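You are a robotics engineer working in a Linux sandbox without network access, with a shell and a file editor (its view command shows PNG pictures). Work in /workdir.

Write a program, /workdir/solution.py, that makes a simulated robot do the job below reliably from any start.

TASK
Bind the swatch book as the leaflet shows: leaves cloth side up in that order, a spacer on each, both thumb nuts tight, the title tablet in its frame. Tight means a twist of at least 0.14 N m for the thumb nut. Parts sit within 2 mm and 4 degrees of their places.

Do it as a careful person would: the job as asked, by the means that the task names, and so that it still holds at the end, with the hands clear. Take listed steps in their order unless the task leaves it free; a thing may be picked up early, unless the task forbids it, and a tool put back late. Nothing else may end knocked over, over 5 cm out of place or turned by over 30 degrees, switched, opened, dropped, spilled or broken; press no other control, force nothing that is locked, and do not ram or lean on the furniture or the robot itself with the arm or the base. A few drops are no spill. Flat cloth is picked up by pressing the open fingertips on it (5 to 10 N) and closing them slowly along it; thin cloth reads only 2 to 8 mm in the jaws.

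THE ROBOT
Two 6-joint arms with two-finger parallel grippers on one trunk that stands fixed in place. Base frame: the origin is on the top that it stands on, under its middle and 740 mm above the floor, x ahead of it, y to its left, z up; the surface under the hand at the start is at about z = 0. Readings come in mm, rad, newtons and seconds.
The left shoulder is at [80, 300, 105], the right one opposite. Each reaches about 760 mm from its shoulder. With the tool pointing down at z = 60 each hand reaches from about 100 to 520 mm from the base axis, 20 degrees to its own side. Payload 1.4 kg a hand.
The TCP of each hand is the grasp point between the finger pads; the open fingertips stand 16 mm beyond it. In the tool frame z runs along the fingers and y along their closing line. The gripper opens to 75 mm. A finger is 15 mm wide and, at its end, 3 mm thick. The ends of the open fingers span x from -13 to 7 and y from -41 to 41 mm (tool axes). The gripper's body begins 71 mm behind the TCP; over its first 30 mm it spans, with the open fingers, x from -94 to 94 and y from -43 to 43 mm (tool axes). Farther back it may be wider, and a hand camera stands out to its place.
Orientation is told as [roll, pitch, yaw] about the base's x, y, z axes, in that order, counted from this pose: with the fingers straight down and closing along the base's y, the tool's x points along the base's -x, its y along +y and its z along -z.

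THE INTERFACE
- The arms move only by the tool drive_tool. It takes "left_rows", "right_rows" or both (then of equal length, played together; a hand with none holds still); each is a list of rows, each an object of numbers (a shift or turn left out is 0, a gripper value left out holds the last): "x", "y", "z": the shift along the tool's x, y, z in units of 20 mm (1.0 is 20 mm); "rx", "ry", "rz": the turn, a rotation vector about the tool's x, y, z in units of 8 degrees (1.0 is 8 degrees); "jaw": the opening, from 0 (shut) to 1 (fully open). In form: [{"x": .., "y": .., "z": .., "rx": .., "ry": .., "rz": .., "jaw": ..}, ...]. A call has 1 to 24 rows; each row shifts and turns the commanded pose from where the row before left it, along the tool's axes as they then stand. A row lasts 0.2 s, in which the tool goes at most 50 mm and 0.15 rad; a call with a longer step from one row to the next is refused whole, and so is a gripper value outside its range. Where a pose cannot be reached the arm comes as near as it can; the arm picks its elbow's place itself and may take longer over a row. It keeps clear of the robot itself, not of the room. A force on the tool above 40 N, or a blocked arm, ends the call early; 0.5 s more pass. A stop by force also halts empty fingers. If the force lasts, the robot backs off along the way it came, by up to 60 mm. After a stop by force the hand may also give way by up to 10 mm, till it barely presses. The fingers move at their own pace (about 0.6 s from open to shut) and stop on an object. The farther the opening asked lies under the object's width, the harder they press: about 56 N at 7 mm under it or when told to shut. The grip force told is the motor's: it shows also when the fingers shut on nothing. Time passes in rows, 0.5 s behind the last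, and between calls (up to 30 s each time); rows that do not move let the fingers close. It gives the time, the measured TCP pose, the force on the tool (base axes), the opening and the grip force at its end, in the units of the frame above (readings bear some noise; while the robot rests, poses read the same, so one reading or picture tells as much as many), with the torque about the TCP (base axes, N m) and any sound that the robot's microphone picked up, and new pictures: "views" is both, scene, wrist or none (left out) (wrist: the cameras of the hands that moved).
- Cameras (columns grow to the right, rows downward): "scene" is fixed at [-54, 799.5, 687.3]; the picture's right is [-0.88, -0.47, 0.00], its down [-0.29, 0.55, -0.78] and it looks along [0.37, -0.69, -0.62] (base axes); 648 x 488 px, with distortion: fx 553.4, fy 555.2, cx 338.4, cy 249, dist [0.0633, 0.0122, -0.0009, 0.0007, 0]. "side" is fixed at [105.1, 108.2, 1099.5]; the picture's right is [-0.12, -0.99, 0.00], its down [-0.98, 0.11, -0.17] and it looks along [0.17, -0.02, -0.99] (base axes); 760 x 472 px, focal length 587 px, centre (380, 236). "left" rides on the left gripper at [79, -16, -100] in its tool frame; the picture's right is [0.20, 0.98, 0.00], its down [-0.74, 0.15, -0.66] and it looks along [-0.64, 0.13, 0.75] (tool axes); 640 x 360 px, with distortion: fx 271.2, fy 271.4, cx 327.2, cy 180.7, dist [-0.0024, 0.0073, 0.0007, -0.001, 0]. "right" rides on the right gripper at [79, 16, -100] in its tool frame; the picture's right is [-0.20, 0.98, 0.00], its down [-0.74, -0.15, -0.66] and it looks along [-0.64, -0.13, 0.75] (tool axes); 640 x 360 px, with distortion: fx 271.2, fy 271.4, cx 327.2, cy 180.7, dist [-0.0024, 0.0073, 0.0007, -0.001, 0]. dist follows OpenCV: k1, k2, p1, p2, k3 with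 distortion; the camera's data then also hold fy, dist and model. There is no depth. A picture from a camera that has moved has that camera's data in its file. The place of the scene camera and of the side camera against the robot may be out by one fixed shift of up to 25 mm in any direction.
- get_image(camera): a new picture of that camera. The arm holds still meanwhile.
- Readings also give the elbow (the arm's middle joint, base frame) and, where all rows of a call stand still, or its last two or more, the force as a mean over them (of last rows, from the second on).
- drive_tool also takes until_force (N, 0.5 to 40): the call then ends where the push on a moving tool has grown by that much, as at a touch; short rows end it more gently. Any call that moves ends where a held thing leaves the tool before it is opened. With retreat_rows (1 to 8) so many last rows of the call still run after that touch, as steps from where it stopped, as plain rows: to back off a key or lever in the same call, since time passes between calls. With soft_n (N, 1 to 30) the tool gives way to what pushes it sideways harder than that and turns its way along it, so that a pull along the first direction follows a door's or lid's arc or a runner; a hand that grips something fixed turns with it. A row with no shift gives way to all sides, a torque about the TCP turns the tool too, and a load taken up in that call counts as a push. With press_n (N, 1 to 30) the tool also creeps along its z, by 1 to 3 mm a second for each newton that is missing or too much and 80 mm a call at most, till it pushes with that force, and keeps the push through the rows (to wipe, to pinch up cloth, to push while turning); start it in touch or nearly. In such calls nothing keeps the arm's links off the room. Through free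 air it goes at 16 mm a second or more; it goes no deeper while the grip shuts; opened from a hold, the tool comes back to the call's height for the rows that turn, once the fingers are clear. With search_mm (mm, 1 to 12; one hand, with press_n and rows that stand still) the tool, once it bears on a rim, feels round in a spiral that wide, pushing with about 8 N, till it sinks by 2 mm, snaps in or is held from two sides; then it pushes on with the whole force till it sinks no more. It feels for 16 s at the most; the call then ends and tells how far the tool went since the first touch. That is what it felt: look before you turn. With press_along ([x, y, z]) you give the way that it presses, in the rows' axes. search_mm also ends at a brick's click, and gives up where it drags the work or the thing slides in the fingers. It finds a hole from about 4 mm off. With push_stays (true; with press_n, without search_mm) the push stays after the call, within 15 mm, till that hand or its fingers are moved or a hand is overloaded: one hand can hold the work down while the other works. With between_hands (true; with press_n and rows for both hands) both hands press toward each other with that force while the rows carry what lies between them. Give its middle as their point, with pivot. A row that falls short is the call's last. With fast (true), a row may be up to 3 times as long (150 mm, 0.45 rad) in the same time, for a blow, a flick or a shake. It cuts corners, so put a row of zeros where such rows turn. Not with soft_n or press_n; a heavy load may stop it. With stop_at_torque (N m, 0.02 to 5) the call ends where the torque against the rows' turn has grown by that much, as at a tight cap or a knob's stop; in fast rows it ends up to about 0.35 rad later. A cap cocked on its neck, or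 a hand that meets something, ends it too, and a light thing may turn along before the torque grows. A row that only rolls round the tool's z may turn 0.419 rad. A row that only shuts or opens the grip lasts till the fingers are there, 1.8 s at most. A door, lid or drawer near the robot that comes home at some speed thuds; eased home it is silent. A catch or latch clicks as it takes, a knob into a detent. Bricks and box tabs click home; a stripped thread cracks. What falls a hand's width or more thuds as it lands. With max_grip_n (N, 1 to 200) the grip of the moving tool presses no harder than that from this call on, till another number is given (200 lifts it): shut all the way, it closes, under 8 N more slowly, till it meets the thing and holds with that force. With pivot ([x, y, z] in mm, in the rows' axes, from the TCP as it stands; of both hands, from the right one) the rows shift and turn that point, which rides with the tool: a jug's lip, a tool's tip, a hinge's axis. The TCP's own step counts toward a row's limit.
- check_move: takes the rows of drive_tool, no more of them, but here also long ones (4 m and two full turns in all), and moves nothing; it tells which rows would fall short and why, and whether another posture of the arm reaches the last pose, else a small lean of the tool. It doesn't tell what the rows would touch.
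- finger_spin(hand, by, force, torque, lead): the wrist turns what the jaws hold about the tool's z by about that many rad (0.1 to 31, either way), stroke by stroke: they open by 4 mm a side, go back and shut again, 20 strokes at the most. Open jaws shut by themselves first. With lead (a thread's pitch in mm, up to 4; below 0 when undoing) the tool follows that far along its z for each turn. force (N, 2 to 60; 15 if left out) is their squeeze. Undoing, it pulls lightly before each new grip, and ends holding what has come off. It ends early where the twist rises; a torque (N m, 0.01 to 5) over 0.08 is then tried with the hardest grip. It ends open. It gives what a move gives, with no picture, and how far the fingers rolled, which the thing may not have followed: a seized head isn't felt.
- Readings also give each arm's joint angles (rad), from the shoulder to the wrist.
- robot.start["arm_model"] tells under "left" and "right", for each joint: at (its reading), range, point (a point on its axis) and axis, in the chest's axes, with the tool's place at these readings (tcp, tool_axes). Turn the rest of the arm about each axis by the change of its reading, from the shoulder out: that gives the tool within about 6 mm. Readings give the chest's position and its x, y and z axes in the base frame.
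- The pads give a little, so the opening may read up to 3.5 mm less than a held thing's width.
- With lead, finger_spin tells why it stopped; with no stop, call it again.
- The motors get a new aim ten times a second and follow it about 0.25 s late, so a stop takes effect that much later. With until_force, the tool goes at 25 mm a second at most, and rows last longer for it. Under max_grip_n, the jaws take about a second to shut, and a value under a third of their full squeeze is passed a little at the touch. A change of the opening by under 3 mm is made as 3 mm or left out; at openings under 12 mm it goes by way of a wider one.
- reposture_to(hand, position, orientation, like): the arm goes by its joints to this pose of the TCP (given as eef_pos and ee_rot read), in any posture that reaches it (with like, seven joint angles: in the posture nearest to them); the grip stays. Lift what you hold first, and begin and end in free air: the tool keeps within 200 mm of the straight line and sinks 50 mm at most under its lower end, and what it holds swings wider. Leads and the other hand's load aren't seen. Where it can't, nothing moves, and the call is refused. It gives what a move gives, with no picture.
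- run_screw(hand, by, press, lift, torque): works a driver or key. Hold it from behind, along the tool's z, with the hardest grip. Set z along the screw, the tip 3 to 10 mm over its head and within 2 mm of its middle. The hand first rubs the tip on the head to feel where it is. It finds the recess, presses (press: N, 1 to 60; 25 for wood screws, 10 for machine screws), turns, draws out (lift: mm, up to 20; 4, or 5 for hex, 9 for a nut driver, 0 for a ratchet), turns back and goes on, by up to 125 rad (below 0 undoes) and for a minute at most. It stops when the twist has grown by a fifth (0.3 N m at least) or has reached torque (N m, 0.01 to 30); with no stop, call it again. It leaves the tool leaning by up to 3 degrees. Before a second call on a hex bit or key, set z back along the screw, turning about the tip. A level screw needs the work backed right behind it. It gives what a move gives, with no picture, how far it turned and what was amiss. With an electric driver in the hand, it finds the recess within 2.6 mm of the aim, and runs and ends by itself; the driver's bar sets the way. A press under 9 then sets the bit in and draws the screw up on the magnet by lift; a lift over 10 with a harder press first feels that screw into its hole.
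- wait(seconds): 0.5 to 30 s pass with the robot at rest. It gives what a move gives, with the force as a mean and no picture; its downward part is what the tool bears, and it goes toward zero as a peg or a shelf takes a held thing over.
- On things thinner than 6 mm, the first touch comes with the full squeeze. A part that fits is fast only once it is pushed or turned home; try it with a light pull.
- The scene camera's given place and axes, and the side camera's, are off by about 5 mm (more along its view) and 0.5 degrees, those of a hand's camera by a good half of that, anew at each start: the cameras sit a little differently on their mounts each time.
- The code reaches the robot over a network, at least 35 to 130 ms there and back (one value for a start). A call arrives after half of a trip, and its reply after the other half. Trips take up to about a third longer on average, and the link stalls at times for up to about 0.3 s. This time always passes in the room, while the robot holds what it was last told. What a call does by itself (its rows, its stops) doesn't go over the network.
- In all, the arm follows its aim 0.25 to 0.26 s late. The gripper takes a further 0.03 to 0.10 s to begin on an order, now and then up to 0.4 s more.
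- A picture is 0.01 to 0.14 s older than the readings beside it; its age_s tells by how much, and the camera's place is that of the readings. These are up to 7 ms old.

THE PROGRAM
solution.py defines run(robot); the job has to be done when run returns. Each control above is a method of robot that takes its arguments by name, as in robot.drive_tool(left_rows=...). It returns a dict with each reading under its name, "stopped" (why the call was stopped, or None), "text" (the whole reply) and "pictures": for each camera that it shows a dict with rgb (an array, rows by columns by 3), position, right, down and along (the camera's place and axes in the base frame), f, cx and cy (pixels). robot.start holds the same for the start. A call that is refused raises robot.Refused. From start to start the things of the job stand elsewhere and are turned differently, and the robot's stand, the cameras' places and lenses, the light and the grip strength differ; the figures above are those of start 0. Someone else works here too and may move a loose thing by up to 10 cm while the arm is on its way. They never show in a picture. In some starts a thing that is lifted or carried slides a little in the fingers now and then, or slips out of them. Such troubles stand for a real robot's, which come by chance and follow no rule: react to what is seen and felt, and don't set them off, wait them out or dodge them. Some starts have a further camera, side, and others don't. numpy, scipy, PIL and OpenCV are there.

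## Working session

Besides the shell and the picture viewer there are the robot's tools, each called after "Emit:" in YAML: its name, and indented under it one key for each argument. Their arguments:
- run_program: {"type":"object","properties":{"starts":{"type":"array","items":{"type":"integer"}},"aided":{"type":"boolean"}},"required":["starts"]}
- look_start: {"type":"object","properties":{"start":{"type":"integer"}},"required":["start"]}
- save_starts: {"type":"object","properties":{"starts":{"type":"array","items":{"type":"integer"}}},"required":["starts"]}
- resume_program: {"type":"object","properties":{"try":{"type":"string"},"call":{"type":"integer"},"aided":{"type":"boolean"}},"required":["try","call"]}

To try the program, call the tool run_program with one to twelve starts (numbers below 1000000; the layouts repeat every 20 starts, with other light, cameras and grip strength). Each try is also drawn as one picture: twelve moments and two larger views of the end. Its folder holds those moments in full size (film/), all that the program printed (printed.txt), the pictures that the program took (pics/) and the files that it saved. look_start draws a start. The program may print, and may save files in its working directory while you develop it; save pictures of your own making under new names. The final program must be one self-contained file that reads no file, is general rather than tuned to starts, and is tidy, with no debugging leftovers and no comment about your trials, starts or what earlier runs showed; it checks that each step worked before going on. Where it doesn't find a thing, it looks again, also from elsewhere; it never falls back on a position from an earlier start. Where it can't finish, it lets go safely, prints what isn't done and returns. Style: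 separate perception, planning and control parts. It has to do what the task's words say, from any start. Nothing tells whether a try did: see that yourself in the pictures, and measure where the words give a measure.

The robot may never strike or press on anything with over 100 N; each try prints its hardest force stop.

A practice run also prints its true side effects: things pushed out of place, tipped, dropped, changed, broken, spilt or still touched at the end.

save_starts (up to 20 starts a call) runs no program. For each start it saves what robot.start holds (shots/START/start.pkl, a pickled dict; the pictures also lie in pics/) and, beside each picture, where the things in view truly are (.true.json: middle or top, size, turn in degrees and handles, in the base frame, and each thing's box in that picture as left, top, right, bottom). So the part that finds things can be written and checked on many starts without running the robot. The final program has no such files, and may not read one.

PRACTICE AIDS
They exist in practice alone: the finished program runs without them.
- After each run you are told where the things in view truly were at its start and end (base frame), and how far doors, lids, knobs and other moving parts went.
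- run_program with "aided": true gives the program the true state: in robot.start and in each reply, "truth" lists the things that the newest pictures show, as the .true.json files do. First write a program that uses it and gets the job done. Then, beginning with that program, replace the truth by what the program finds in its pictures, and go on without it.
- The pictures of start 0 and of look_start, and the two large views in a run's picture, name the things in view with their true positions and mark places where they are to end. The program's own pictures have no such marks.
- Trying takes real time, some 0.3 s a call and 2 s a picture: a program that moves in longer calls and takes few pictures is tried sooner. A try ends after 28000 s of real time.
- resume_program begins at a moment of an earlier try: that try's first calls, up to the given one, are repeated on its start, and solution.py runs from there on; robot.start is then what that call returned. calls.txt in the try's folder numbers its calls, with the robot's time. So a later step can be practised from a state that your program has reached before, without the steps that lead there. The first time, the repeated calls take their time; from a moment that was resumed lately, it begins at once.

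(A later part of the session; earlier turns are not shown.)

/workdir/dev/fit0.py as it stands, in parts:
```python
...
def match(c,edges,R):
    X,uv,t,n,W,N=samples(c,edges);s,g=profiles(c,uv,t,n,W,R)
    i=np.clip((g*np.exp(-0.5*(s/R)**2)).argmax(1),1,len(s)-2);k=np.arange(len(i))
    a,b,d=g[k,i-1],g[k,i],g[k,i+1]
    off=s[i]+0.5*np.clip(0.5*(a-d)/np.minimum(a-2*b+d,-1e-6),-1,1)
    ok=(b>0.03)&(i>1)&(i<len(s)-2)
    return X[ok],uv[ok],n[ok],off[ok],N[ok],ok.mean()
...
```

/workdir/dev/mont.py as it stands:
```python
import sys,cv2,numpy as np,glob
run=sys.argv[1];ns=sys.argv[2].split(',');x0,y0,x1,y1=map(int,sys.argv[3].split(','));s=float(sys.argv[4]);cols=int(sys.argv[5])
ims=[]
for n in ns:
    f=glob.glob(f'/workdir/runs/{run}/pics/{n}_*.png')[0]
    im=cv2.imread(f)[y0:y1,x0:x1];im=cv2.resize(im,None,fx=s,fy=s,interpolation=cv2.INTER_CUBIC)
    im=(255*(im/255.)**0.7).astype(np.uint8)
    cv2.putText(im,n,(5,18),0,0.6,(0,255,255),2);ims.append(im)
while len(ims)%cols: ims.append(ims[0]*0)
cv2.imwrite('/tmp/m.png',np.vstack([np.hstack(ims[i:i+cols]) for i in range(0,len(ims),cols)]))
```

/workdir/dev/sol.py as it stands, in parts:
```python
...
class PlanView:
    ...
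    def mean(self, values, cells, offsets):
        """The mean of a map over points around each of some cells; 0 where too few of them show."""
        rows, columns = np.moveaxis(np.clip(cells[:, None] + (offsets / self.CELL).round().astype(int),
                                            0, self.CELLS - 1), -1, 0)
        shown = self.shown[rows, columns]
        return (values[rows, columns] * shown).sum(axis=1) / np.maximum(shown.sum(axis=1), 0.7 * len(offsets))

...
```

View /tmp/m.png

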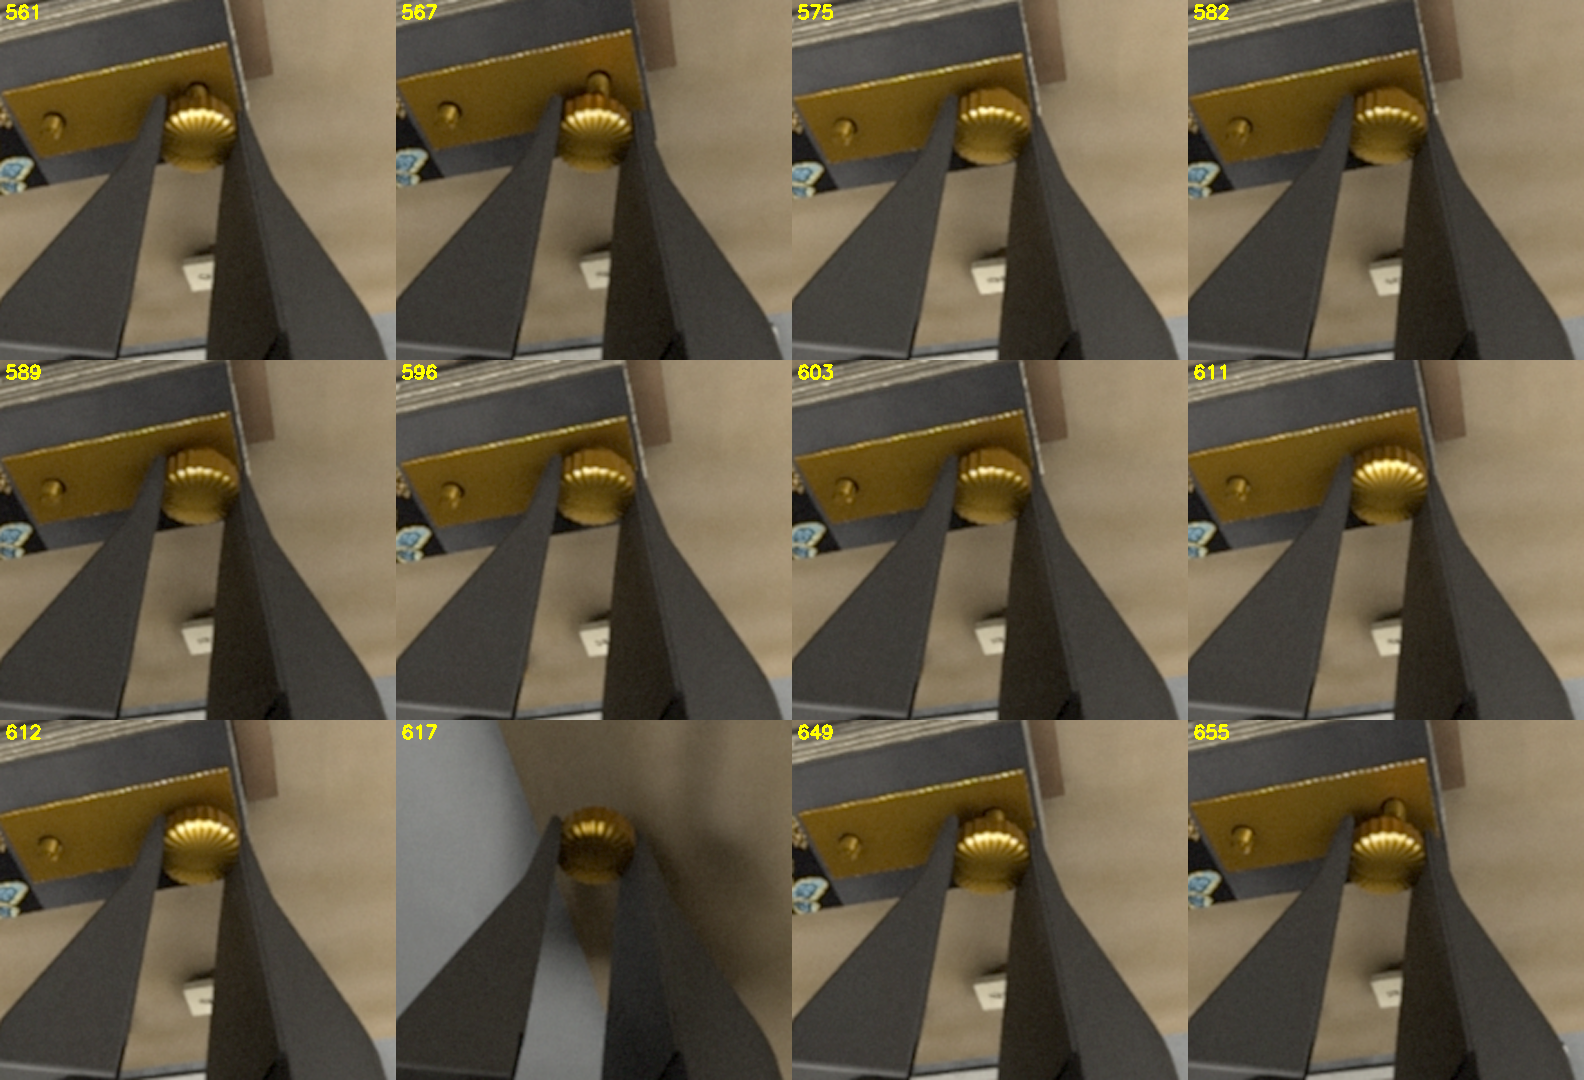

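```bash
cd /workdir && python dev/mont.py 051_start600 664,669,680,692,703,712,725,736,743,754,762,843,846,849,863,869,883,896,909,920 120,0,520,300 0.98 5; ls runs/051_start600/pics | tail -4; sed -n 660,1045p runs/051_start600/calls.txt | tr '\n' ';' | sed 's/ s drive_tool//g; s/ s get_image/ I/g'
```

```text
932_left.json
932_left.png
940_left.json
940_left.png
660 913.9;661 916.5;662 916.5 I;663 918.4;664 919.7;665 920.7;666 922.1;667 926.7;668 928.4;669 929.6;670 930.8;671 931.8;672 933.0;673 935.8;674 935.8 I;675 938.1;676 939.0;677 940.8;678 945.8;679 947.8;680 949.0;681 950.2;682 951.1;683 952.3;684 955.1;685 955.2 I;686 957.5;687 959.5;688 963.2;689 964.2;690 965.4;691 968.2;692 968.2 I;693 970.5;694 971.4;695 972.4;696 973.4;697 975.0;698 979.9;699 980.7;700 981.9;701 984.7;702 984.7 I;703 987.1;704 988.1;705 989.9;706 994.0;707 995.0;708 996.2;709 998.4;710 998.4 I;711 1000.2;712 1001.6;713 1003.0;714 1003.7;715 1004.9;716 1006.7;717 1007.9;718 1009.0;719 1010.2;720 1012.0;721 1013.2;722 1014.4;723 1015.5;724 1017.3;725 1018.5;726 1019.7;727 1020.8;728 1022.6;729 1023.8;730 1025.0;731 1026.1;732 1027.9;733 1029.1;734 1030.3;735 1031.7;736 1033.4;737 1034.6;738 1035.8;739 1037.0;740 1038.7;741 1039.9;742 1041.1;743 1042.1;744 1043.5;745 1046.7;746 1047.5;747 1048.7;748 1048.7 I;749 1050.0;750 1051.0;751 1052.0;752 1052.1 I;753 1053.5;754 1054.4;755 1055.4;756 1056.8;757 1058.2;758 1058.3 I;759 1059.6;760 1063.2;761 1064.3;762 1064.4 I;763 1066.4;764 1067.3;765 1068.3;766 1069.3;767 1070.7;768 1071.8;769 1076.3;770 1080.7;771 1080.7 I;772 1086.8;773 1088.0;774 1088.1 I;775 1092.0;776 1092.0 I;777 1097.5;778 1101.7;779 1102.4;780 1103.4;781 1103.5 I;782 1105.6;783 1105.7 I;784 1107.7;785 1108.8;786 1109.8;787 1111.1;788 1112.5;789 1112.5 I;790 1114.5;791 1117.9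;792 1117.9 I;793 1120.5;794 1121.5;795 1121.6 I;796 1124.3;797 1125.3;798 1126.3;799 1127.3;800 1128.8;801 1128.9 I;802 1132.0;803 1133.2;804 1134.2;805 1135.2;806 1136.2;807 1137.8;808 1137.8 I;809 1139.7 I;810 1143.3;811 1144.3;812 1145.5;813 1147.7;814 1147.7 I;815 1149.7;816 1151.0;817 1152.0;818 1153.4;819 1156.2;820 1157.7;821 1159.9;822 1161.7;823 1162.9;824 1164.1;825 1165.0;826 1166.2;827 1169.0;828 1169.1 I;829 1171.1;830 1172.5;831 1173.5;832 1175.1;833 1178.4;834 1181.3;835 1183.0;836 1184.2;837 1185.4;838 1186.4;839 1187.5;840 1190.3;841 1190.4 I;842 1192.4;843 1193.8;844 1194.7;845 1196.3;846 1200.2;847 1202.0;848 1203.1;849 1204.3;850 1205.3;851 1206.5;852 1209.3;853 1209.4 I;854 1211.7;855 1212.7;856 1214.3;857 1219.7;858 1221.5;859 1222.6;860 1223.8;861 1224.8;862 1226.0;863 1228.8;864 1228.8 I;865 1231.2;866 1232.2;867 1233.2;868 1235.0;869 1238.3;870 1240.1;871 1241.3;872 1242.5;873 1243.3;874 1244.5;875 1247.4;876 1247.5 I;877 1249.9;878 1250.8;879 1252.5;880 1257.1;881 1258.1;882 1259.2;883 1262.0;884 1262.1 I;885 1264.5;886 1265.5;887 1267.2;888 1270.3;889 1271.6;890 1272.8;891 1274.6;892 1275.8;893 1277.0;894 1278.1;895 1279.9;896 1281.1;897 1282.3;898 1283.5;899 1285.2;900 1286.4;901 1287.6;902 1288.8;903 1290.5;904 1291.7;905 1292.9;906 1294.1;907 1295.8;908 1297.1;909 1298.2;910 1299.4;911 1301.2;912 1302.4;913 1303.6;914 1304.8;915 1306.6;916 1307.8;917 1308.9;918 1310.1;919 1311.9;920 1313.1;921 1314.2;922 1315.4;923 1317.2;924 1318.4;925 1319.5;926 1320.8;927 1322.6;928 1323.8;929 1325.0;930 1326.1;931 1327.9;932 1329.1;933 1330.3;934 1331.5;935 1333.2;936 1334.4;937 1335.6;938 1337.1;939 1338.0;940 1339.2;941 1342.0;942 1342.1 I;943 1344.6;944 1345.6;945 1346.6;946 1348.2;947 1351.5;948 1352.3;949 1353.5;950 1356.3;951 1356.3 I;952 1358.7;953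 1359.7;954 1361.1;955 1364.5;956 1365.5;957 1366.6;958 1369.3;959 1369.4 I;960 1371.5;961 1372.9;962 1373.8;963 1375.4;964 1376.2;965 1377.6;966 1379.3;967 1380.5;968 1381.7;969 1382.7;970 1384.4;971 1385.6;972 1386.8;973 1387.6;974 1389.4;975 1390.5;976 1391.7;977 1392.5;978 1394.3;979 1395.5;980 1396.7;981 1397.4;982 1399.2;983 1400.4;984 1401.6;985 1402.5;986 1403.9;987 1409.4;988 1413.4;989 1414.2;990 1415.1;991 1415.2 I;992 1418.1;993 1418.1 I;994 1420.0;995 1420.9;996 1421.9;997 1423.3;998 1424.7;999 1424.7 I;1000 1427.4;1001 1429.2;1002 1429.3 I;1003 1431.0;1004 1432.0;1005 1432.1 I;1006 1434.0;1007 1434.9;1008 1435.9;1009 1436.9;1010 1437.0 I;1011 1438.4;1012 1439.4;1013 1440.4;1014 1441.3;1015 1442.3;1016 1443.3;1017 1444.5;1018 1445.4;1019 1446.4;1020 1447.4;1021 1448.4;1022 1449.3;1023 1450.3;1024 1451.3;1025 1452.3;1026 1453.3;1027 1454.3;1028 1455.3;1029 1456.2;1030 1457.2;1031 1458.2;1032 1459.2;1033 1460.2;1034 1461.1;1035 1462.1;1036 1463.1;1037 1464.5;1038 1469.7;1039 1470.8;1040 1470.9 I;1041 1475.5;1042 1475.6 I;1043 1479.6;1044 1479.7 I;1045 1484.3;
```

View /tmp/m.png

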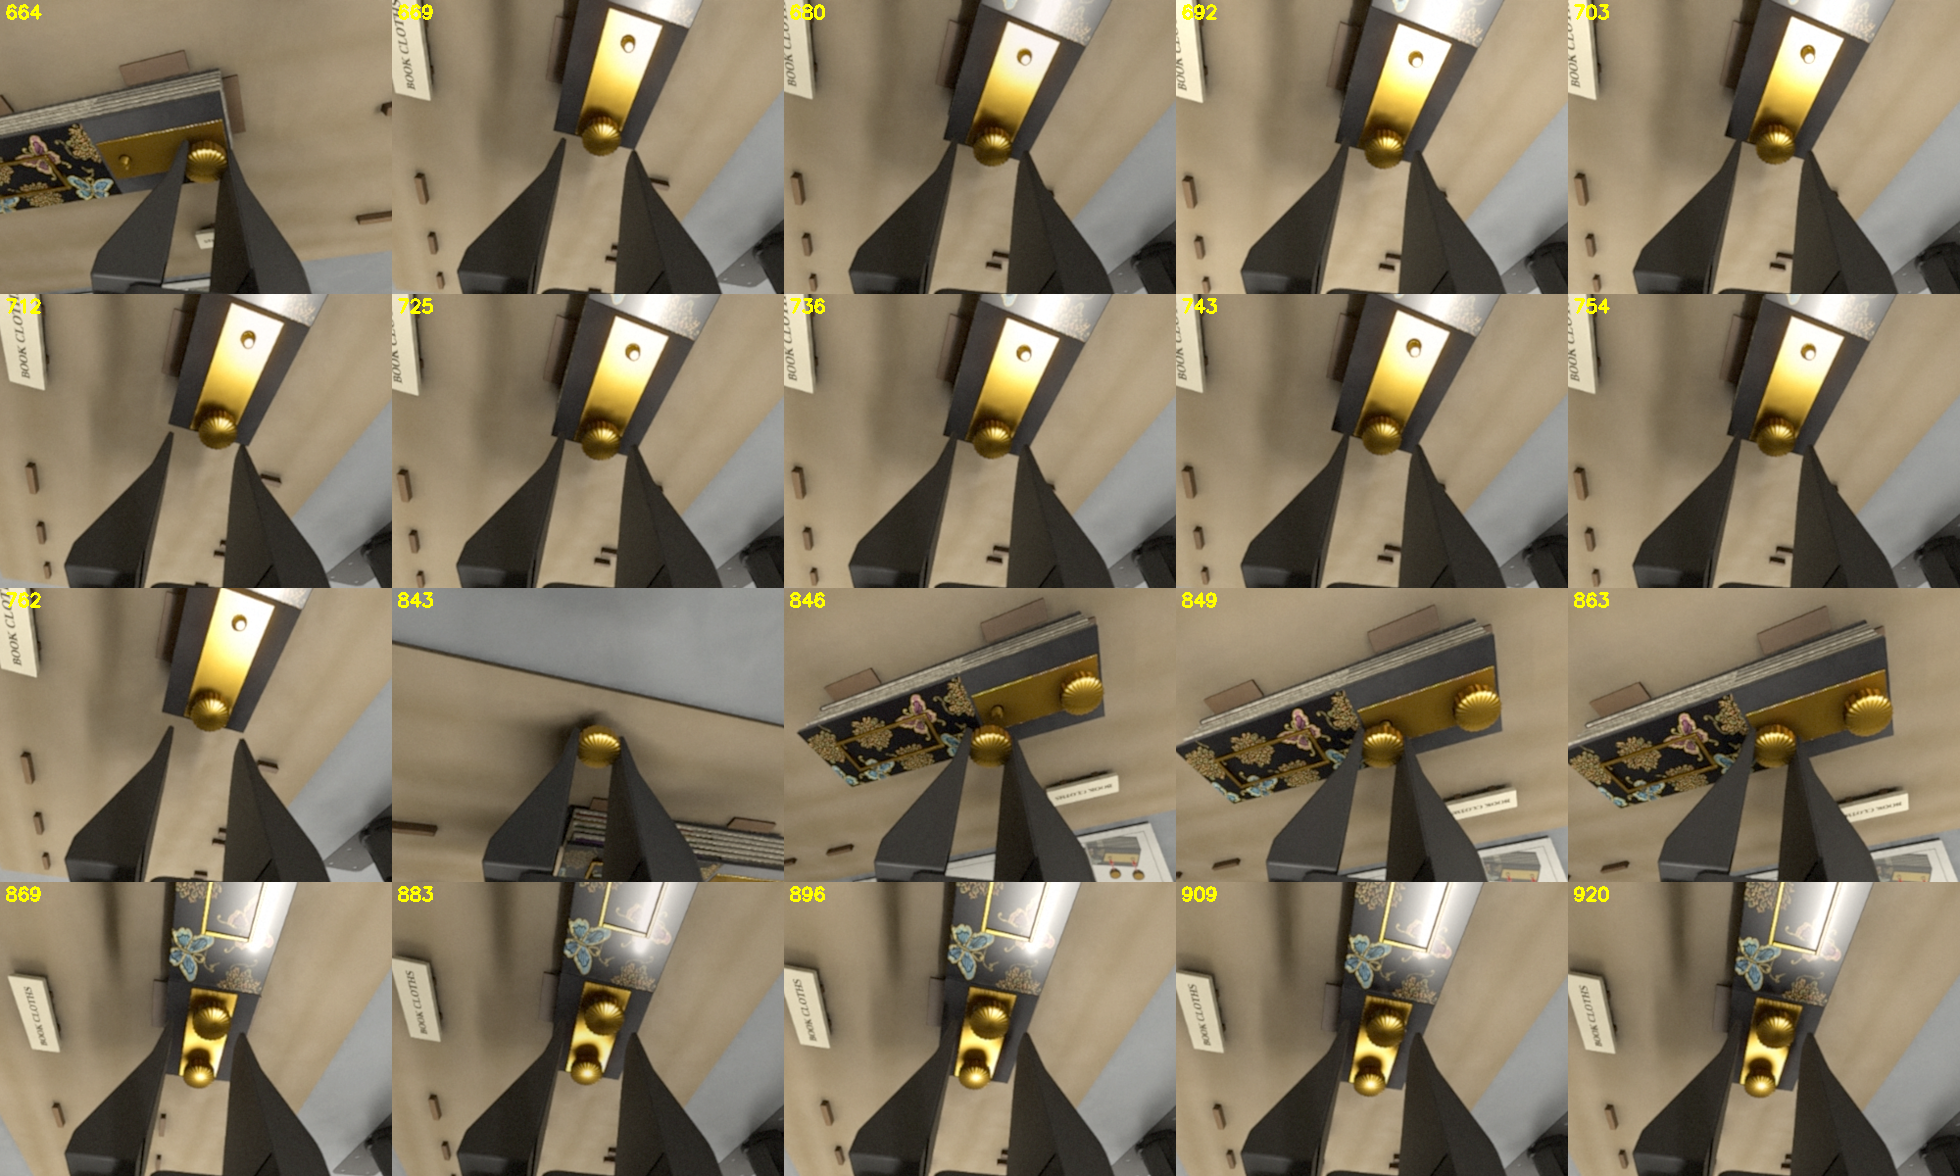

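```bash
cd /workdir && awk '/== screw/{c++} c==1' runs/050_start511/log.txt | cut -c1-200 | head -90
```

```text
502 == screw left nut t 741.7 [329.   71.1  42.3   0.    0.  108.5] 
  look 506 l [328.  69.  89.] innov [-1.  -0.2  0.   0.1 -0.1 -0.2] n1035 0.82 t0.7 F [4.0, -1.9, 0.5]
      load 0.86 [327.9  69.5  67.6   0.   -0.3 108.1] dgrip [-0. -0.  0. -0. -0.  0.] slide 1.2 
  look 509 l [330.  71.  76.] innov [-0.1  0.1  0.2 -0.  -0.1  0. ] n1021 0.84 t0.6 F [1.4, -1.1, 0.5]
      load 0.57 [329.4  71.4  55.   -0.2  -0.  108.6] dgrip [ 0. -0.  0. -0.  0. -0.] slide 1.5 
      home_in 513 tries 4 [ 0.66 -0.41  0.65 -0.31 -0.06  0.12]
  look 515 l [334.  67.  71.] innov [-0.   0.2  0.2  0.  -0.1 -0.1] n1097 0.84 t0.6 F [2.3, -1.3, 4.1]
      load 0.61 [333.4  67.3  49.7  -0.2   0.5 108.5] dgrip [0. 0. 0. 0. 0. 0.] slide 1.4 
      PRESS 515 nut (-4.5, 0) [-5.  -3.  -0.2 -0.2  0.5  0. ] tool xy [-5.7  0. ] []
      home_in 520 tries 4 [ 0.27 -0.09 -0.86 -0.01  0.24  0.03]
  look 522 l [329.  70.  70.] innov [-0.1  0.1  0.1  0.1  0.1  0. ] n1006 0.80 t0.6 F [3.9, -3.0, 2.7]
      load 0.10 [328.5  70.9  49.3   0.1   0.1 108.6] dgrip [ 0. -0.  0. -0. -0. -0.] slide 0.0 
      PRESS 522 nut (0.7, -0.2) [-0.1  0.5 -0.7  0.1  0.1  0.1] tool xy [ 0.2 -0.6] []
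  look 523 l [329.  70.  70.] innov [0. 0. 0. 0. 0. 0.] n1052 0.79 t1.3 F [3.9, -3.0, 2.7]
      load 0.07 [328.5  70.8  49.4   0.1   0.1 108.6] dgrip [-0.  0.  0. -0. -0. -0.] slide 0.0 
      roll 524 1.00 -0.02->-0.91 True [330.   70.2  69.7] F [1.5, -1.6, 4.3] T 0.04
  DOUBT 0.66
  look 528 l [329.  72.  88.] innov [ 0.1  0.3  0.5 -0.2 -0.5  0.2] n402 0.76 t0.7 F [0.0, 0.5, -2.7]
      jaws 531 20.9 20.0
      roll 532 4.20 1.96->-2.01 True [327.6  69.3  61.8] F [4.7, -4.2, 2.2] T 0.05
      twist 0.037
  look 539 l [329.  72.  83.] innov [ 0.3  0.2  0.2 -0.1 -0.1  0.1] n407 0.73 t0.8 F [0.9, 1.5, 0.7]
      jaws 542 20.9 20.5
      roll 543 4.27 2.02->-2.02 True [328.3  69.3  61.3] F [4.4, -4.8, 4.2] T 0.06
      twist 0.040
  look 550 l [329.  70.  83.] innov [-0.  -0.2  0.1 -0.2 -0.1 -0.1] n429 0.75 t0.8 F [3.2, -0.8, 0.3]
      jaws 553 20.9 19.0
      roll 554 4.27 2.02->-2.02 True [328.5  70.   61.1] F [-0.8, 2.3, 1.0] T 0.01
      twist 0.007
  look 561 l [330.  72.  82.] innov [ 0.1  0.   0.  -0.1 -0.   0.1] n421 0.78 t0.8 F [1.0, 0.7, -2.1]
      jaws 563 20.9 19.0
      roll 564 4.28 2.03->-2.01 True [328.3  70.3  64.3] F [2.6, -3.4, 3.0] T 0.1
      twist 0.010
  look 571 l [329.  71.  86.] innov [-0.1 -0.2 -0.1 -0.1  0.  -0. ] n421 0.71 t0.8 F [4.0, -1.1, 0.5]
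      jaws 574 20.9 19.2
      roll 575 4.28 2.03->-2.02 True [329.3  70.7  61.6] F [4.4, -5.3, 3.0] T 0.07
      twist 0.040
  look 582 l [329.  72.  83.] innov [ 0.3  0.2  0.2 -0.1 -0.1 -0.1] n414 0.73 t0.7 F [0.5, 0.5, 2.5]
      jaws 585 21.2 19.5
      roll 586 4.27 2.02->-2.01 True [329.2  70.4  61.4] F [4.6, -4.2, 3.0] T 0.07
  look 590 l [330.  72.  84.] innov [-0.1 -0.3 -0.2 -0.  -0.  -0.1] n413 0.78 t0.8 F [2.6, -2.9, 0.9]
      jaws 592 21.2 18.9
      roll 593 4.28 2.03->-2.02 True [328.4  70.4  64.3] F [2.6, -4.0, 2.9] T 0.09
  look 597 l [328.  71.  85.] innov [-0.2 -0.4 -0.  -0.1  0.  -0.1] n413 0.76 t0.8 F [3.4, -1.6, 0.5]
      jaws 600 21.2 19.7
      roll 601 4.27 2.02->-2.02 True [328.4  70.3  60.9] F [-3.1, 4.0, 0.0] T 0.04
  look 605 l [329.  71.  82.] innov [-0.  -0.1 -0.  -0.1  0.1 -0. ] n420 0.77 t0.8 F [6.0, -2.5, 0.1]
      jaws 608 21.4 19.2
      roll 609 4.26 2.01->-0.95 False [328.3  68.9  61. ] F [-2.5, 4.6, -0.7] T -0.11
  look 613 l [330.  71.  84.] innov [-0.2 -0.1  0.3 -0.2 -0.  -0. ] n419 0.77 t0.8 F [-1.2, 2.1, -0.2]
      jaws 616 20.7 20.3
      jaws 617 20.5 50.2
      roll 618 0.12 1.97->1.87 True [330.4  70.8  62.8] F [-2.4, 0.6, -0.2] T 0.21
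      twist 0.133
      roll 622 0.09 1.86->1.77 True [330.3  70.4  62.7] F [-2.0, 1.5, -0.1] T 0.21
      twist 0.133
      roll 626 0.09 1.77->1.68 True [330.2  70.1  62.6] F [-2.0, 1.6, 0.1] T 0.25
      twist 0.153
      roll 630 0.07 1.67->1.61 True [330.2  70.1  62.6] F [-1.8, 1.9, 0.7] T 0.26
      twist 0.193
      roll 634 0.04 1.60->1.57 True [330.4  70.2  62.7] F [0.8, -1.1, 0.0] T 0.29
      twist 0.183
      roll 638 0.04 1.56->1.53 True [330.1  70.2  62.6] F [-6.6, 2.6, 0.0] T 0.36
      twist 0.177
      roll 642 0.05 1.52->1.48 True [330.1  70.2  62.5] F [-6.1, 4.7, -0.6] T 0.42
      twist 0.210
      roll 646 0.04 1.47->1.45 True [330.   70.1  62.8] F [-0.9, 0.2, -0.9] T 0.32
      twist 0.213
      roll 650 0.04 1.44->1.41 True [330.1  70.4  62.9] F [-2.0, 0.1, 0.5] T 0.32
      twist 0.257
A thumb nut is tight at 0.22 N m.
655 #### next nut t 979.3 cpu 116
  find_parts 0 t0.0 missing [] hints []
655 == pick right nut t 979.3 [ 358.2 -142.2    6.     0.     0.     0. ] tool [ 358.2 -142.2   26.5 -180.     0.   -90. ]
  look 660 r [ 358. -142.   67.] innov [-0.3  0.2 -0.2 -0.4 -0.1  0.1] n465 0.82 t0.3 F [0.3, 1.1, 0.3]
      measure nut 0.94 [ 358.3 -142.2    6.     0.     0.     0. ] d [ 0.1 -0.   0.   0.   0.   0. ] 
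  look 662 r [ 359. -143.   42.] innov [ 0.4 -0.5  0.  -0.1  0.   0. ] n395 0.79 t0.5 F [0.7, 0.4, 0.2]
      measure nut 0.92 [ 358.7 -142.3    6.     0.     0.     0. ] d [ 0.4 -0.1  0.   0.   0.   0. ] 
      jaws 666 21.2 30.4
  look 668 r [ 359. -143.   39.] innov [ 0.3 -0.5 -0.  -0.1 -0.1 -0.1] n270 0.84 t0.2 F [0.3, 0.2, -1.0]
      load 0.72 [ 358.7 -142.2   18.2   -0.4    0.1    0. ] dgrip [-0.  0. -0. -0.  0.  0.] slide 0.5 
668 == put_down right nut t 998.8 [224.    6.    6.    0.    0.  -90.6] 
  look 673 r [222.   5.  46.] innov [ 0.2 -0.8 -2.4 -0.4 -0.1 -0. ] n469 0.89 t0.3 F [0.8, 0.5, 0.1]
      load 0.97 [223.6   4.8  25.9   0.4  -0.  -90.7] dgrip [-0.3 -0.1 -0.2 -0.   0.  -0. ] slide 0.3 
678 #### next nut t 1015.3 cpu 119
  look 682 l [220.  47.  90.] innov [ 0.4  0.2 -1.5  0.1 -0.1  0.1] n769 0.87 t0.4 F [0.8, 1.4, 0.1]
  look 684 l [256.  32.  90.] innov [ 0.3  0.2 -0.1  0.2 -0.2  0.1] n655 0.79 t1.0 F [-3.1, 6.5, -2.3]
  look 687 l [188.  26.  87.] innov [ 0.5  0.1 -0.1  0.2  0.4 -0. ] n726 0.90 t0.3 F [-1.4, 3.5, -1.8]
    FOUND nut [224.2   6.9   6.    0.    0.    0. ] 
  find_parts 3 t0.4 missing [] hints []
```

```bash
cd /workdir && cat > dev/z11.py <<'EOF'
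import glob,re,numpy as np
np.set_printoptions(precision=1,suppress=True,linewidth=200)
rows=[]
for f in sorted(glob.glob('/workdir/runs/04[0-9]_*/log.txt')+glob.glob('/workdir/runs/05*/log.txt')):
    seq=[]
    for l in open(f):
        m=re.match(r'\s+roll (\d+) ([\d.]+) (\S+)->(\S+) (\w+) \[(.*?)\] F \[(.*?)\]',l)
        if m and float(m[2])<0.13: seq.append(np.r_[np.array(m[6].split(),float),np.array(m[7].split(','),float)])
        elif l.strip().startswith('twist'): pass
        elif seq:
            s=np.array(seq);rows.append((f.split('/')[-2],len(s),s[0,2],s[-1,:3]-s[0,:3],s[-1,3:]));seq=[]
d=np.array([r[3] for r in rows]);n=np.array([r[1] for r in rows])
print(len(rows),'steps',np.bincount(n));print('mean',d.mean(0),'sd',d.std(0),'min',d.min(0),'max',d.max(0))
for r in sorted(rows,key=lambda r:-r[3][2])[:12]: print(r)
print()
for r in sorted(rows,key=lambda r:-abs(r[3][1]))[:8]: print(r)
EOF
python dev/z11.py
```

```text
102 steps [ 0  5  7 10  5 10  8 13 15  9  6  4  3  5  1  0  1]
mean [ 0.2  0.  -0. ] sd [0.5 0.5 0.2] min [-0.8 -1.7 -0.5] max [1.8 1.5 0.4]
('042_start217', 8, np.float64(63.8), array([1.8, 1.1, 0.4]), array([ 3.1, -3.9,  0.9]))
('048_start316', 5, np.float64(61.3), array([-0.6, -0.6,  0.4]), array([-1.8,  0.9,  0.1]))
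('046_start310', 7, np.float64(62.2), array([0.7, 0.1, 0.4]), array([-2.1, -0.1,  0.1]))
('049_start500', 5, np.float64(63.3), array([0.6, 1.1, 0.3]), array([-0.2, -2.1,  0. ]))
('050_start511', 4, np.float64(62.9), array([-0.8, -0.5,  0.3]), array([-4.8,  2.5,  0.8]))
('046_start301', 2, np.float64(63.1), array([0.4, 0.1, 0.3]), array([-3.6,  1.7,  0. ]))
('046_start306', 12, np.float64(62.1), array([0.6, 1.3, 0.3]), array([ 1.3, -1.4,  0.4]))
('046_start306', 8, np.float64(62.0), array([0.9, 0.8, 0.3]), array([-0.8, -1.7, -0.4]))
('046_start307', 5, np.float64(64.4), array([0.3, 0.5, 0.3]), array([ 3.8, -2.4, -0.2]))
('049_start506', 13, np.float64(63.1), array([ 0.1, -0.1,  0.3]), array([ 1.6,  0.1, -0.7]))
('050_start516', 8, np.float64(62.1), array([1.1, 0.3, 0.3]), array([ 2.5, -2. ,  1.2]))
('050_start517', 8, np.float64(64.5), array([0.7, 0. , 0.3]), array([-2.1,  1.4, -0.1]))

('050_start519', 5, np.float64(64.7), array([-0.5, -1.7,  0.3]), array([ 5. , -3.1,  1.6]))
('049_start504', 8, np.float64(63.4), array([ 1. ,  1.5, -0.1]), array([-5.6,  1.1, -0.3]))
('046_start306', 12, np.float64(62.1), array([0.6, 1.3, 0.3]), array([ 1.3, -1.4,  0.4]))
('049_start509', 4, np.float64(63.1), array([-0.5, -1.2, -0.2]), array([-1.2,  1. ,  1. ]))
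('042_start217', 8, np.float64(63.8), array([1.8, 1.1, 0.4]), array([ 3.1, -3.9,  0.9]))
('049_start500', 5, np.float64(63.3), array([0.6, 1.1, 0.3]), array([-0.2, -2.1,  0. ]))
('046_start303', 5, np.float64(62.8), array([ 0.9,  1. , -0.4]), array([-7.3,  1.4,  0.2]))
('046_start306', 8, np.float64(62.0), array([0.9, 0.8, 0.3]), array([-0.8, -1.7, -0.4]))
```

```bash
cd /workdir && cat src/2_edges.py | head -330; sed -n 1,40p dev/util.py
```

```text
# ======================================================================================================
# Perception: fitting bodies and the camera to the edges in a picture
# ======================================================================================================

# Relative changes of R, G and B as brightness and two hues; shadows hardly change the hues.
OPPONENT = np.array([[1 / 3, 1 / 3, 1 / 3], [0.9, 0.0, -0.9], [-0.5, 1.0, -0.5]])
LIGHTINGS = ((0.4, 1.0), (0.9, 1.0), (0.7, 0.45))  # how bright upright faces, and a held body, may be
FARTHEST = 600.0  # edges beyond this distance are not used
GAMMA = 1.7  # edges blur evenly in RGB values raised to this power


class Picture:
    """A hand camera's picture. Its pose has x to the right, y down and z along the view."""

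    def __init__(self, data, place):
        self.rgb = data["rgb"].astype(np.float32)
        self.focal = np.array([data["f"], data.get("fy", data["f"])])
        self.centre = np.array([data["cx"], data["cy"]])
        self.distortion = np.array(data.get("dist", np.zeros(5)), float)
        self.pose = place
        self.covered = np.zeros(self.rgb.shape[:2], np.uint8)
        self.plan = None

    @property
    def eye(self):
        return self.pose[:3, 3]

    def project(self, points):
        """Pixels of points; those behind the camera or far aside land outside the picture."""
        local = (points - self.eye) @ self.pose[:3, :3]
        depth = np.maximum(local[..., 2], 1e-3)
        x, y = np.clip(local[..., 0] / depth, -2, 2), np.clip(local[..., 1] / depth, -2, 2)
        k1, k2, p1, p2, k3 = self.distortion
        r2 = x * x + y * y
        gain = 1 + r2 * (k1 + r2 * (k2 + r2 * k3))
        bent = [x * gain + 2 * p1 * x * y + p2 * (r2 + 2 * x * x), y * gain + p1 * (r2 + 2 * y * y) + 2 * p2 * x * y]
        return np.stack(bent, axis=-1) * self.focal + self.centre

    def cover(self, body, margin):
        """Marks the pixels that a body, the hand, takes up."""
        self.covered[:] = 0
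        for solid in body.shape:
            outline = cv2.convexHull(self.project(carry(body.pose, solid.corners)).round().astype(np.int32))
            cv2.fillConvexPoly(self.covered, outline, 1)
        self.covered = cv2.dilate(self.covered, np.ones((2 * margin + 1,) * 2, np.uint8))

    def shows(self, pixels, border=3):
        size = np.array(self.covered.shape[::-1])
        inside = np.all((pixels >= border) & (pixels <= size - 1 - border), axis=-1)
        nearest = np.clip(pixels, 0, size - 1).astype(int)
        return inside & (self.covered[nearest[..., 1], nearest[..., 0]] == 0)

    def shows_well(self, body, distance):
        return length(body.centre - self.eye) < distance and self.shows(self.project(body.points())).mean() > 0.6

    def colours(self, pixels):
        """Colours at a two-dimensional array of pixels."""
        pixels = pixels.astype(np.float32)
        return cv2.remap(self.rgb, pixels[..., 0], pixels[..., 1], cv2.INTER_LINEAR, borderMode=cv2.BORDER_REPLICATE)

    def resemblance(self, other, point):
        """The correlation with another picture, both blurred, around the pixel of a point."""
        blurred = [cv2.GaussianBlur(picture.rgb.sum(axis=-1), (0, 0), 2.5) for picture in (self, other)]
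        return np.corrcoef([cv2.getRectSubPix(grey, (30, 30), self.project(point)).ravel() for grey in blurred])[0, 1]


def cast_rays(bodies, eye, targets):
    """What the rays through the targets meet: the share of the way to it, its colour, if it is upright and held."""
    rays = targets - eye
    way = np.full(len(rays), np.inf)
    colour = np.tile(np.array(COLOURS["table"], float), (len(rays), 1))
    upright, held = np.zeros((2, len(rays)), bool)
    for body in bodies:
        local_eye, local_rays = carry(inverse(body.pose), eye), rays @ body.pose[:3, :3]
        for solid in body.shape:
            normals = solid.planes[:, :3]
            speed = local_rays @ normals.T
            crossing = -(normals @ local_eye + solid.planes[:, 3]) / np.where(speed == 0, 1e-12, speed)
            entries = np.where(speed < 0, crossing, -np.inf)
            entry, leave = entries.max(axis=1), np.where(speed >= 0, crossing, np.inf).min(axis=1)
            hit = (entry > 0) & (entry < leave) & (entry < way)
            way[hit], colour[hit], held[hit] = entry[hit], COLOURS[solid.colour], body.held
            upright[hit] = (normals @ body.pose[2, :3])[entries[hit].argmax(axis=1)] < 0.5
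    return way, colour, upright, held


def edge_points(picture, body, spacing):
    """Points on a body's edges, about spacing pixels apart, and the edges' directions there."""
    eye = carry(inverse(body.pose), picture.eye)
    segments = carry(body.pose, np.vstack([solid.edges(eye) for solid in body.shape if solid.sharp]))
    spans = segments[:, 1] - segments[:, 0]
    sizes = length(spans)
    counts = np.where(sizes < 4, 1, sizes - 2).astype(int) * (sizes > 0.7)
    index = np.repeat(np.arange(len(segments)), counts)
    along = np.arange(len(index)) - np.repeat(np.cumsum(counts) - counts / 2 - 0.5, counts)
    directions = unit(spans)[index]
    points = segments.mean(axis=1)[index] + along[:, None] * directions
    pixels = picture.project(points)
    steps = np.minimum(length(np.diff(pixels, axis=0, prepend=pixels[:1])), spacing)
    keep = np.diff(np.cumsum(steps) // spacing, prepend=-1) > 0
    keep &= picture.shows(pixels) & (length(points - picture.eye) < FARTHEST)
    return points[keep], directions[keep]


def visible_edges(picture, bodies, scene, spacing):
    """For points on the edges that should show: where they are, whose they are, their colour steps under each
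    lighting, their pixels, the normals there, and how many pixels a shift moves them along these."""
    found = [edge_points(picture, body, spacing * min(1.0, body.size / 60)) for body in bodies]
    owner = np.concatenate([np.full(len(points), k) for k, (points, _) in enumerate(found)])
    points, directions = (np.vstack(column) for column in zip(*found))
    distance = length(points - picture.eye)
    aside = unit(np.cross(points - picture.eye, directions)) * (0.8 * distance / picture.focal[0])[:, None]
    met = cast_rays(scene, picture.eye, np.vstack([points, points + aside, points - aside]))
    way, colour, upright, held = (value.reshape(3, len(points), *value.shape[1:]) for value in met)
    steps = []
    for side_light, hand_light in LIGHTINGS:
        _, ahead, behind = colour * (np.where(upright, side_light, 1.0) * np.where(held, hand_light, 1.0))[..., None]
        steps.append((ahead - behind) / ((ahead + behind) / 2 + 8) @ OPPONENT.T)
    steps = np.stack(steps, axis=1)
    mirrored = np.all(colour[1:] == COLOURS["brass"], axis=(0, 2))  # brass on brass shows only reflections
    keep = ((1 - way[0]) * distance < 0.15) & (length(steps).max(axis=1) > 0.12) & ~mirrored
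    points = points[keep]
    pixels = picture.project(points)
    slopes = np.stack([picture.project(points + 0.01 * axis) - pixels for axis in np.eye(3)], axis=1) / 0.01
    normals = unit(np.einsum("nij,ni->nj", slopes, directions[keep]))[:, ::-1] * (-1, 1)
    normals *= np.sign(np.einsum("nij,ni,nj->n", slopes, aside[keep], normals))[:, None]
    return points, owner[keep], steps[keep], pixels, normals, np.einsum("nij,nj->ni", slopes, normals)


class Outline:
    """The edges of some bodies as they should show in some pictures."""

    def __init__(self, pictures, bodies, scene, spacing=5):
        views = [visible_edges(picture, bodies, scene, spacing) for picture in pictures]
        self.views = [(picture, *view[3:5]) for picture, view in zip(pictures, views) if len(view[0])]
        self.points, self.owner, self.steps, _, _, self.gains = map(np.concatenate, zip(*views))
        self.sure = length(self.steps).min(axis=1) > 0.15

    def motion(self, origin):
        """How far each point moves across its edge, in pixels, for a twist about origin."""
        return np.hstack([self.gains, np.cross(self.points - origin, self.gains)])

    def evidence(self, reach, step):
        """Offsets across the edges, and how much of the expected colour step is seen at each."""
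        offsets = np.arange(-reach - 3, reach + 3 + step / 2, step)
        profiles, shown = [], []
        for picture, pixels, normals in self.views:
            line = pixels[:, None] + offsets[:, None] * normals[:, None]
            tangents = normals[:, None, ::-1] * (1, -1)
            profiles.append(np.mean([picture.colours(line + k * tangents) for k in (-2, -1, 0, 1, 2)], axis=0))
            shown.append(picture.shows(line, border=1))
        profile = (np.concatenate(profiles) + 8) ** GAMMA
        slope = gaussian_filter1d(profile, 0.7 / step, axis=1, order=1) / step / GAMMA
        seen = slope / gaussian_filter1d(profile, 3 / step, axis=1) @ OPPONENT.T / 0.36
        sizes = np.maximum(length(self.steps), 0.25)
        share = (np.einsum("nsc,nhc->nsh", seen, unit(self.steps)) / np.minimum(sizes, 0.8)[:, None]).max(axis=2)
        keep = np.abs(offsets) <= reach + 1e-6
        return offsets[keep], (share * np.concatenate(shown))[:, keep]

    def matches(self, reach):
        """The offset of the nearest good edge at each point, and whether there is one."""
        offsets, share = self.evidence(reach, 0.5)
        peaks = (share[:, 1:-1] >= share[:, :-2]) & (share[:, 1:-1] > share[:, 2:])
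        merit = peaks * np.minimum(share[:, 1:-1], 1) * np.exp(-0.5 * (offsets[1:-1] / (0.6 * reach)) ** 2)
        best, rows = merit.argmax(axis=1) + 1, np.arange(len(share))
        before, peak, after = share[rows, best - 1], share[rows, best], share[rows, best + 1]
        offset = offsets[best] + 0.25 * (before - after) / np.minimum(before - 2 * peak + after, -1e-6)
        found = (peak > 0.25) & peaks[rows, best - 1]
        return np.where(found, offset, 0.0), found


def search_twist(outline, motion, covariance, rng):
    """The twist that lays the outline on the most edges, by drawing ever closer samples from the prior."""
    width = np.percentile(np.sqrt(np.einsum("ni,ij,nj->n", motion, covariance, motion)), 75)
    reach = int(np.clip(3 * width + 2, 4, 45))
    _, share = outline.evidence(reach, 1.0)
    share = np.pad(np.clip(2 * share - 0.2, 0, 1), ((0, 0), (1, 1)))
    rows, information = np.arange(len(share)), np.linalg.inv(covariance)
    mean, scatter = np.zeros(6), covariance * 1.5
    for blur in np.geomspace(max(width / 3, 0.8), 0.6, int(5 + min(width, 7))):
        smooth = gaussian_filter1d(share, blur, axis=1, mode="constant") * np.sqrt(blur)
        twists = mean + rng.standard_normal((1500, 6)) @ np.linalg.cholesky(scatter + 1e-5 * covariance).T
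        columns = np.clip((twists @ motion.T + reach + 1.5).astype(int), 0, share.shape[1] - 1)
        score = smooth[rows, columns].sum(axis=1) - 0.4 * np.einsum("ki,ij,kj->k", twists, information, twists)
        best = twists[np.argsort(-score)[:40]]
        mean, scatter = best.mean(axis=0), np.cov(best.T) * 1.6
    return mean


class Fit:
    """Moves the bodies with slack, and the camera of the first picture, till the edges agree with the pictures."""

    def __init__(self, pictures, covariance, bodies, scene=None):
        self.pictures, self.picture, self.bodies, self.scene = pictures, pictures[0], bodies, scene or bodies
        self.rng = np.random.default_rng(0)
        self.camera_prior = self.picture.pose, covariance
        self.priors = {body: (self.own_pose(body), spread(body.pose, *body.slack)) for body in bodies if body.slack}
        self.covariance = covariance
        self.support, self.count = {}, {}

    @property
    def total(self):
        """How many points on edges should show."""
        return sum(self.count.values())

    @property
    def share(self):
        """The share of them that was seen."""
        return sum(self.count[body] * self.support[body] for body in self.bodies) / max(self.total, 1)

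    def own_pose(self, body):
        """A held body's prior rides with the camera."""
        return inverse(self.picture.pose) @ body.pose if body.held else body.pose

    def prior_pose(self, body):
        return self.picture.pose @ self.priors[body][0] if body.held else self.priors[body][0]

    def move_camera(self, twist):
        before = self.picture.pose
        self.picture.pose = nudged(before, twist)
        for body in self.scene:
            if body.held:
                body.pose = self.picture.pose @ inverse(before) @ body.pose

    def search_camera(self, landmarks, scale=1.0):
        outline = Outline(self.pictures, landmarks, self.scene, spacing=8)
        if len(outline.points) >= 15:
            motion = -outline.motion(self.picture.eye)
            self.move_camera(search_twist(outline, motion, self.camera_prior[1] * scale ** 2, self.rng))

    def search_body(self, body, scale=1.0):
        outline = Outline(self.pictures, [body], self.scene)
        if len(outline.points) >= 8:
            motion = outline.motion(body.position)
            body.pose = nudged(body.pose, search_twist(outline, motion, self.priors[body][1] * scale ** 2, self.rng))

    def refine(self, reaches=(3.0, 2.0, 2.0)):
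        """Robust Gauss-Newton steps on all poses together. Notes the share of each body's edges that was seen."""
        free = list(self.priors)
        held = np.array([body.held for body in self.bodies])
        prior = np.zeros((6 + 6 * len(free),) * 2)
        for k, covariance in enumerate([self.camera_prior[1]] + [self.priors[body][1] for body in free]):
            prior[6 * k:6 * k + 6, 6 * k:6 * k + 6] = np.linalg.inv(covariance)
        self.support, self.count = dict.fromkeys(self.bodies, 0.0), dict.fromkeys(self.bodies, 0)
        for reach in reaches:
            outline = Outline(self.pictures, self.bodies, self.scene)
            if len(outline.points) == 0:
                return
            offset, found = outline.matches(reach)
            owned = {body: outline.owner == k for k, body in enumerate(self.bodies)}
            motion = np.hstack([-outline.motion(self.picture.eye) * ~held[outline.owner, None]]
                               + [outline.motion(body.position) * owned[body][:, None] for body in free])
            pull = prior @ np.concatenate([twist_between(self.picture.pose, self.camera_prior[0])]
                                          + [twist_between(body.pose, self.prior_pose(body)) for body in free])
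            step = np.zeros(len(prior))
            for scale in (1.5, 0.8, 0.5, 0.5):
                weight = found / (1 + ((offset - motion @ step) / scale) ** 2) / 0.8 ** 2
                information = motion.T @ (motion * weight[:, None]) + prior
                step = np.linalg.solve(information, motion.T @ (weight * offset) + pull)
            self.move_camera(step[:6])
            for k, body in enumerate(free, start=1):
                body.pose = nudged(body.pose, step[6 * k:6 * k + 6])
            agrees = found & (np.abs(offset - motion @ step) < 1.0)
            for body, mine in owned.items():
                self.count[body] = np.sum(mine & outline.sure)
                self.support[body] = np.sum(mine & outline.sure & agrees) / max(self.count[body], 1)
            self.covariance = np.linalg.inv(information)[:6, :6]


class Silhouette:
    """The brass that a picture shows around a point, drawn on a plane through the point that faces the camera.
    Where other brass is known to be, nothing counts."""

    CELL, REACH = 0.5, 17.0

    def __init__(self, picture, point, others):
        self.eye, self.point = picture.eye, point
        self.axes = np.linalg.svd((point - self.eye)[None])[2][1:]
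        steps = np.arange(-self.REACH, self.REACH + self.CELL / 2, self.CELL)
        self.grid = np.stack(np.meshgrid(steps, steps, indexing="ij"), axis=-1)
        pixels = picture.project(point + self.grid @ self.axes)
        self.red, _, blue = np.moveaxis(picture.colours(pixels) + 8, -1, 0)
        self.shown = picture.shows(pixels, border=1)
        self.shown &= ~binary_dilation(self.draw(others) > 0, iterations=3)
        warmth = (self.red - blue) / (self.red + blue)
        outer = (length(self.grid) > 14) & (self.shown | (self.shown.mean() < 0.2))
        brass = warmth > 0.6 * np.percentile(warmth[length(self.grid) < 8], 60) + 0.4 * np.median(warmth[outer])
        glint = self.red > 1.15 * np.percentile(self.red[outer], 90)
        self.mask = binary_opening(binary_fill_holes(binary_closing(brass | glint)), np.ones((5, 5))) & self.shown

    def project(self, points):
        rays, sight = points - self.eye, self.point - self.eye
        return (rays * (sight @ sight / np.maximum(rays @ sight, 1))[..., None] - sight) @ self.axes.T

    def draw(self, bodies, shift=0.0):
        """The share of each cell that the brass of these bodies takes up."""
        canvas = np.zeros(np.multiply(self.shown.shape, 4), np.uint8)
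        for body in bodies:
            for solid in body.shape:
                if solid.colour == "brass":
                    cells = (self.project(carry(body.pose, solid.corners)) + shift + self.REACH) / self.CELL
                    corners = np.clip(cells[:, ::-1] * 4 + 1.5, -1e4, 1e4).round().astype(np.int32)
                    cv2.fillConvexPoly(canvas, cv2.convexHull(corners), 255)
        return cv2.resize(canvas, self.shown.shape, interpolation=cv2.INTER_AREA) / 255 * self.shown

    def miss(self, body):
        """The way from the middle of a body's silhouette to that of the brass."""
        drawn, seen = (np.tensordot(mask, self.grid, 2) / max(mask.sum(), 1) for mask in (self.draw([body]), self.mask))
        return seen - drawn

    def overlap(self, body):
        """How well a body covers the brass once their middles are laid together: 1 at best, less if little shows."""
        drawn = self.draw([body], self.miss(body))
        return np.minimum(drawn, self.mask).sum() / max(np.maximum(drawn, self.mask).sum(), 200 / self.CELL ** 2)

    def is_dark_at(self, point):
        """Whether there is a dark spot, such as a bore, near a point."""
        distance = length(self.grid - np.clip(self.project(point), -self.REACH, self.REACH))
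        around = np.median(self.red[(distance > 4) & (distance < 6)])
        return cv2.GaussianBlur(self.red, (0, 0), 2)[distance < 3.5].min() < 0.45 * around
import sys; sys.path.insert(0,'/workdir/dev')
from sol import *
from grid import grid
import pickle, time
np.set_printoptions(precision=2,suppress=True,linewidth=200)
def read_pose(rd,s): return pose(Rotation.from_euler('xyz',rd[s+'_ee_rot']).as_matrix()@FINGERS_DOWN,rd[s+'_eef_pos'])
def data_pose(d):
    u,_,vt=np.linalg.svd(np.stack([d['right'],d['down'],d['along']],1));return pose(u@vt,d['position'])
def overlay(pic,bodies,scene=None,k=2,gamma=0.7):
    im=np.clip((pic.rgb[...,::-1]/255)**gamma*255,0,255).astype(np.uint8)
    im=cv2.resize(im,None,fx=k,fy=k,interpolation=cv2.INTER_CUBIC)
    cs,_=cv2.findContours(cv2.resize(pic.covered,None,fx=k,fy=k,interpolation=cv2.INTER_NEAREST),cv2.RETR_LIST,cv2.CHAIN_APPROX_NONE)
    cv2.drawContours(im,cs,-1,(255,150,0),1)
    o=Outline([pic],bodies,scene or bodies)
    if len(o.points):
        off,f=o.matches(2.0)
        for p,a,b in zip(o.views[0][1],off,f):
            cv2.circle(im,tuple(np.round(((p+.5)*k-.5)*16).astype(int)),16 if k<3 else 24,(0,255,0) if b and abs(a)<1 else (0,255,255) if b else (0,0,255),-1,cv2.LINE_AA,4)
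    return im
def scene_of(by):
    book=flat(330,by+57,0,-90*DEG)
    S=((1,1,.15),(.15,.15,.5))
    B=[Body('board',board_shape(),book),Body('back',back_cover_shape(),shifted(book,UP*6),((.4,.4,.05),(.05,.05,.2)))]
    for c,dy in dict(yellow=215,purple=305,blue=395,red=-305,green=-395).items(): B.append(Body(c,leaf_shape(c),flat(353,by+dy,14),S))
    B.append(Body('front',front_cover_shape(),flat(353,by-215,14),S))
    for dy in (160,270,380,-270,-380): B.append(Body('spacer',spacer_shape(),flat(255,by+dy,14,-90*DEG),S))
    B.append(Body('tablet',tablet_shape(),flat(455,by+80,14,-90*DEG),S))
    return B

import glob,json,os
def body_named(name,place,held=False):
    if name=='board': b=Body(name,board_shape(),place)
    elif name=='back cover': b=Body(name,back_cover_shape(),place,((0.3, 0.3, 0.05), (0.05, 0.05, 0.15)))
    elif name.endswith('leaf'): b=Part('leaf',name.split()[0])
    else: b=Part(name)
    b.pose=place;b.held=held;b.found=True;return b
def load_run(run):
    D=pickle.load(open(f'/workdir/runs/{run}/data.pkl','rb'));fs=sorted((f for f in glob.glob(f'/workdir/runs/{run}/pics/*.png') if '/000_' not in f and f.endswith(('left.png','right.png'))),key=lambda f:int(os.path.basename(f).split('_')[0]))
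    for d in D: d['file']=fs[d['k']]
    return {d['n']:d for d in D}
```

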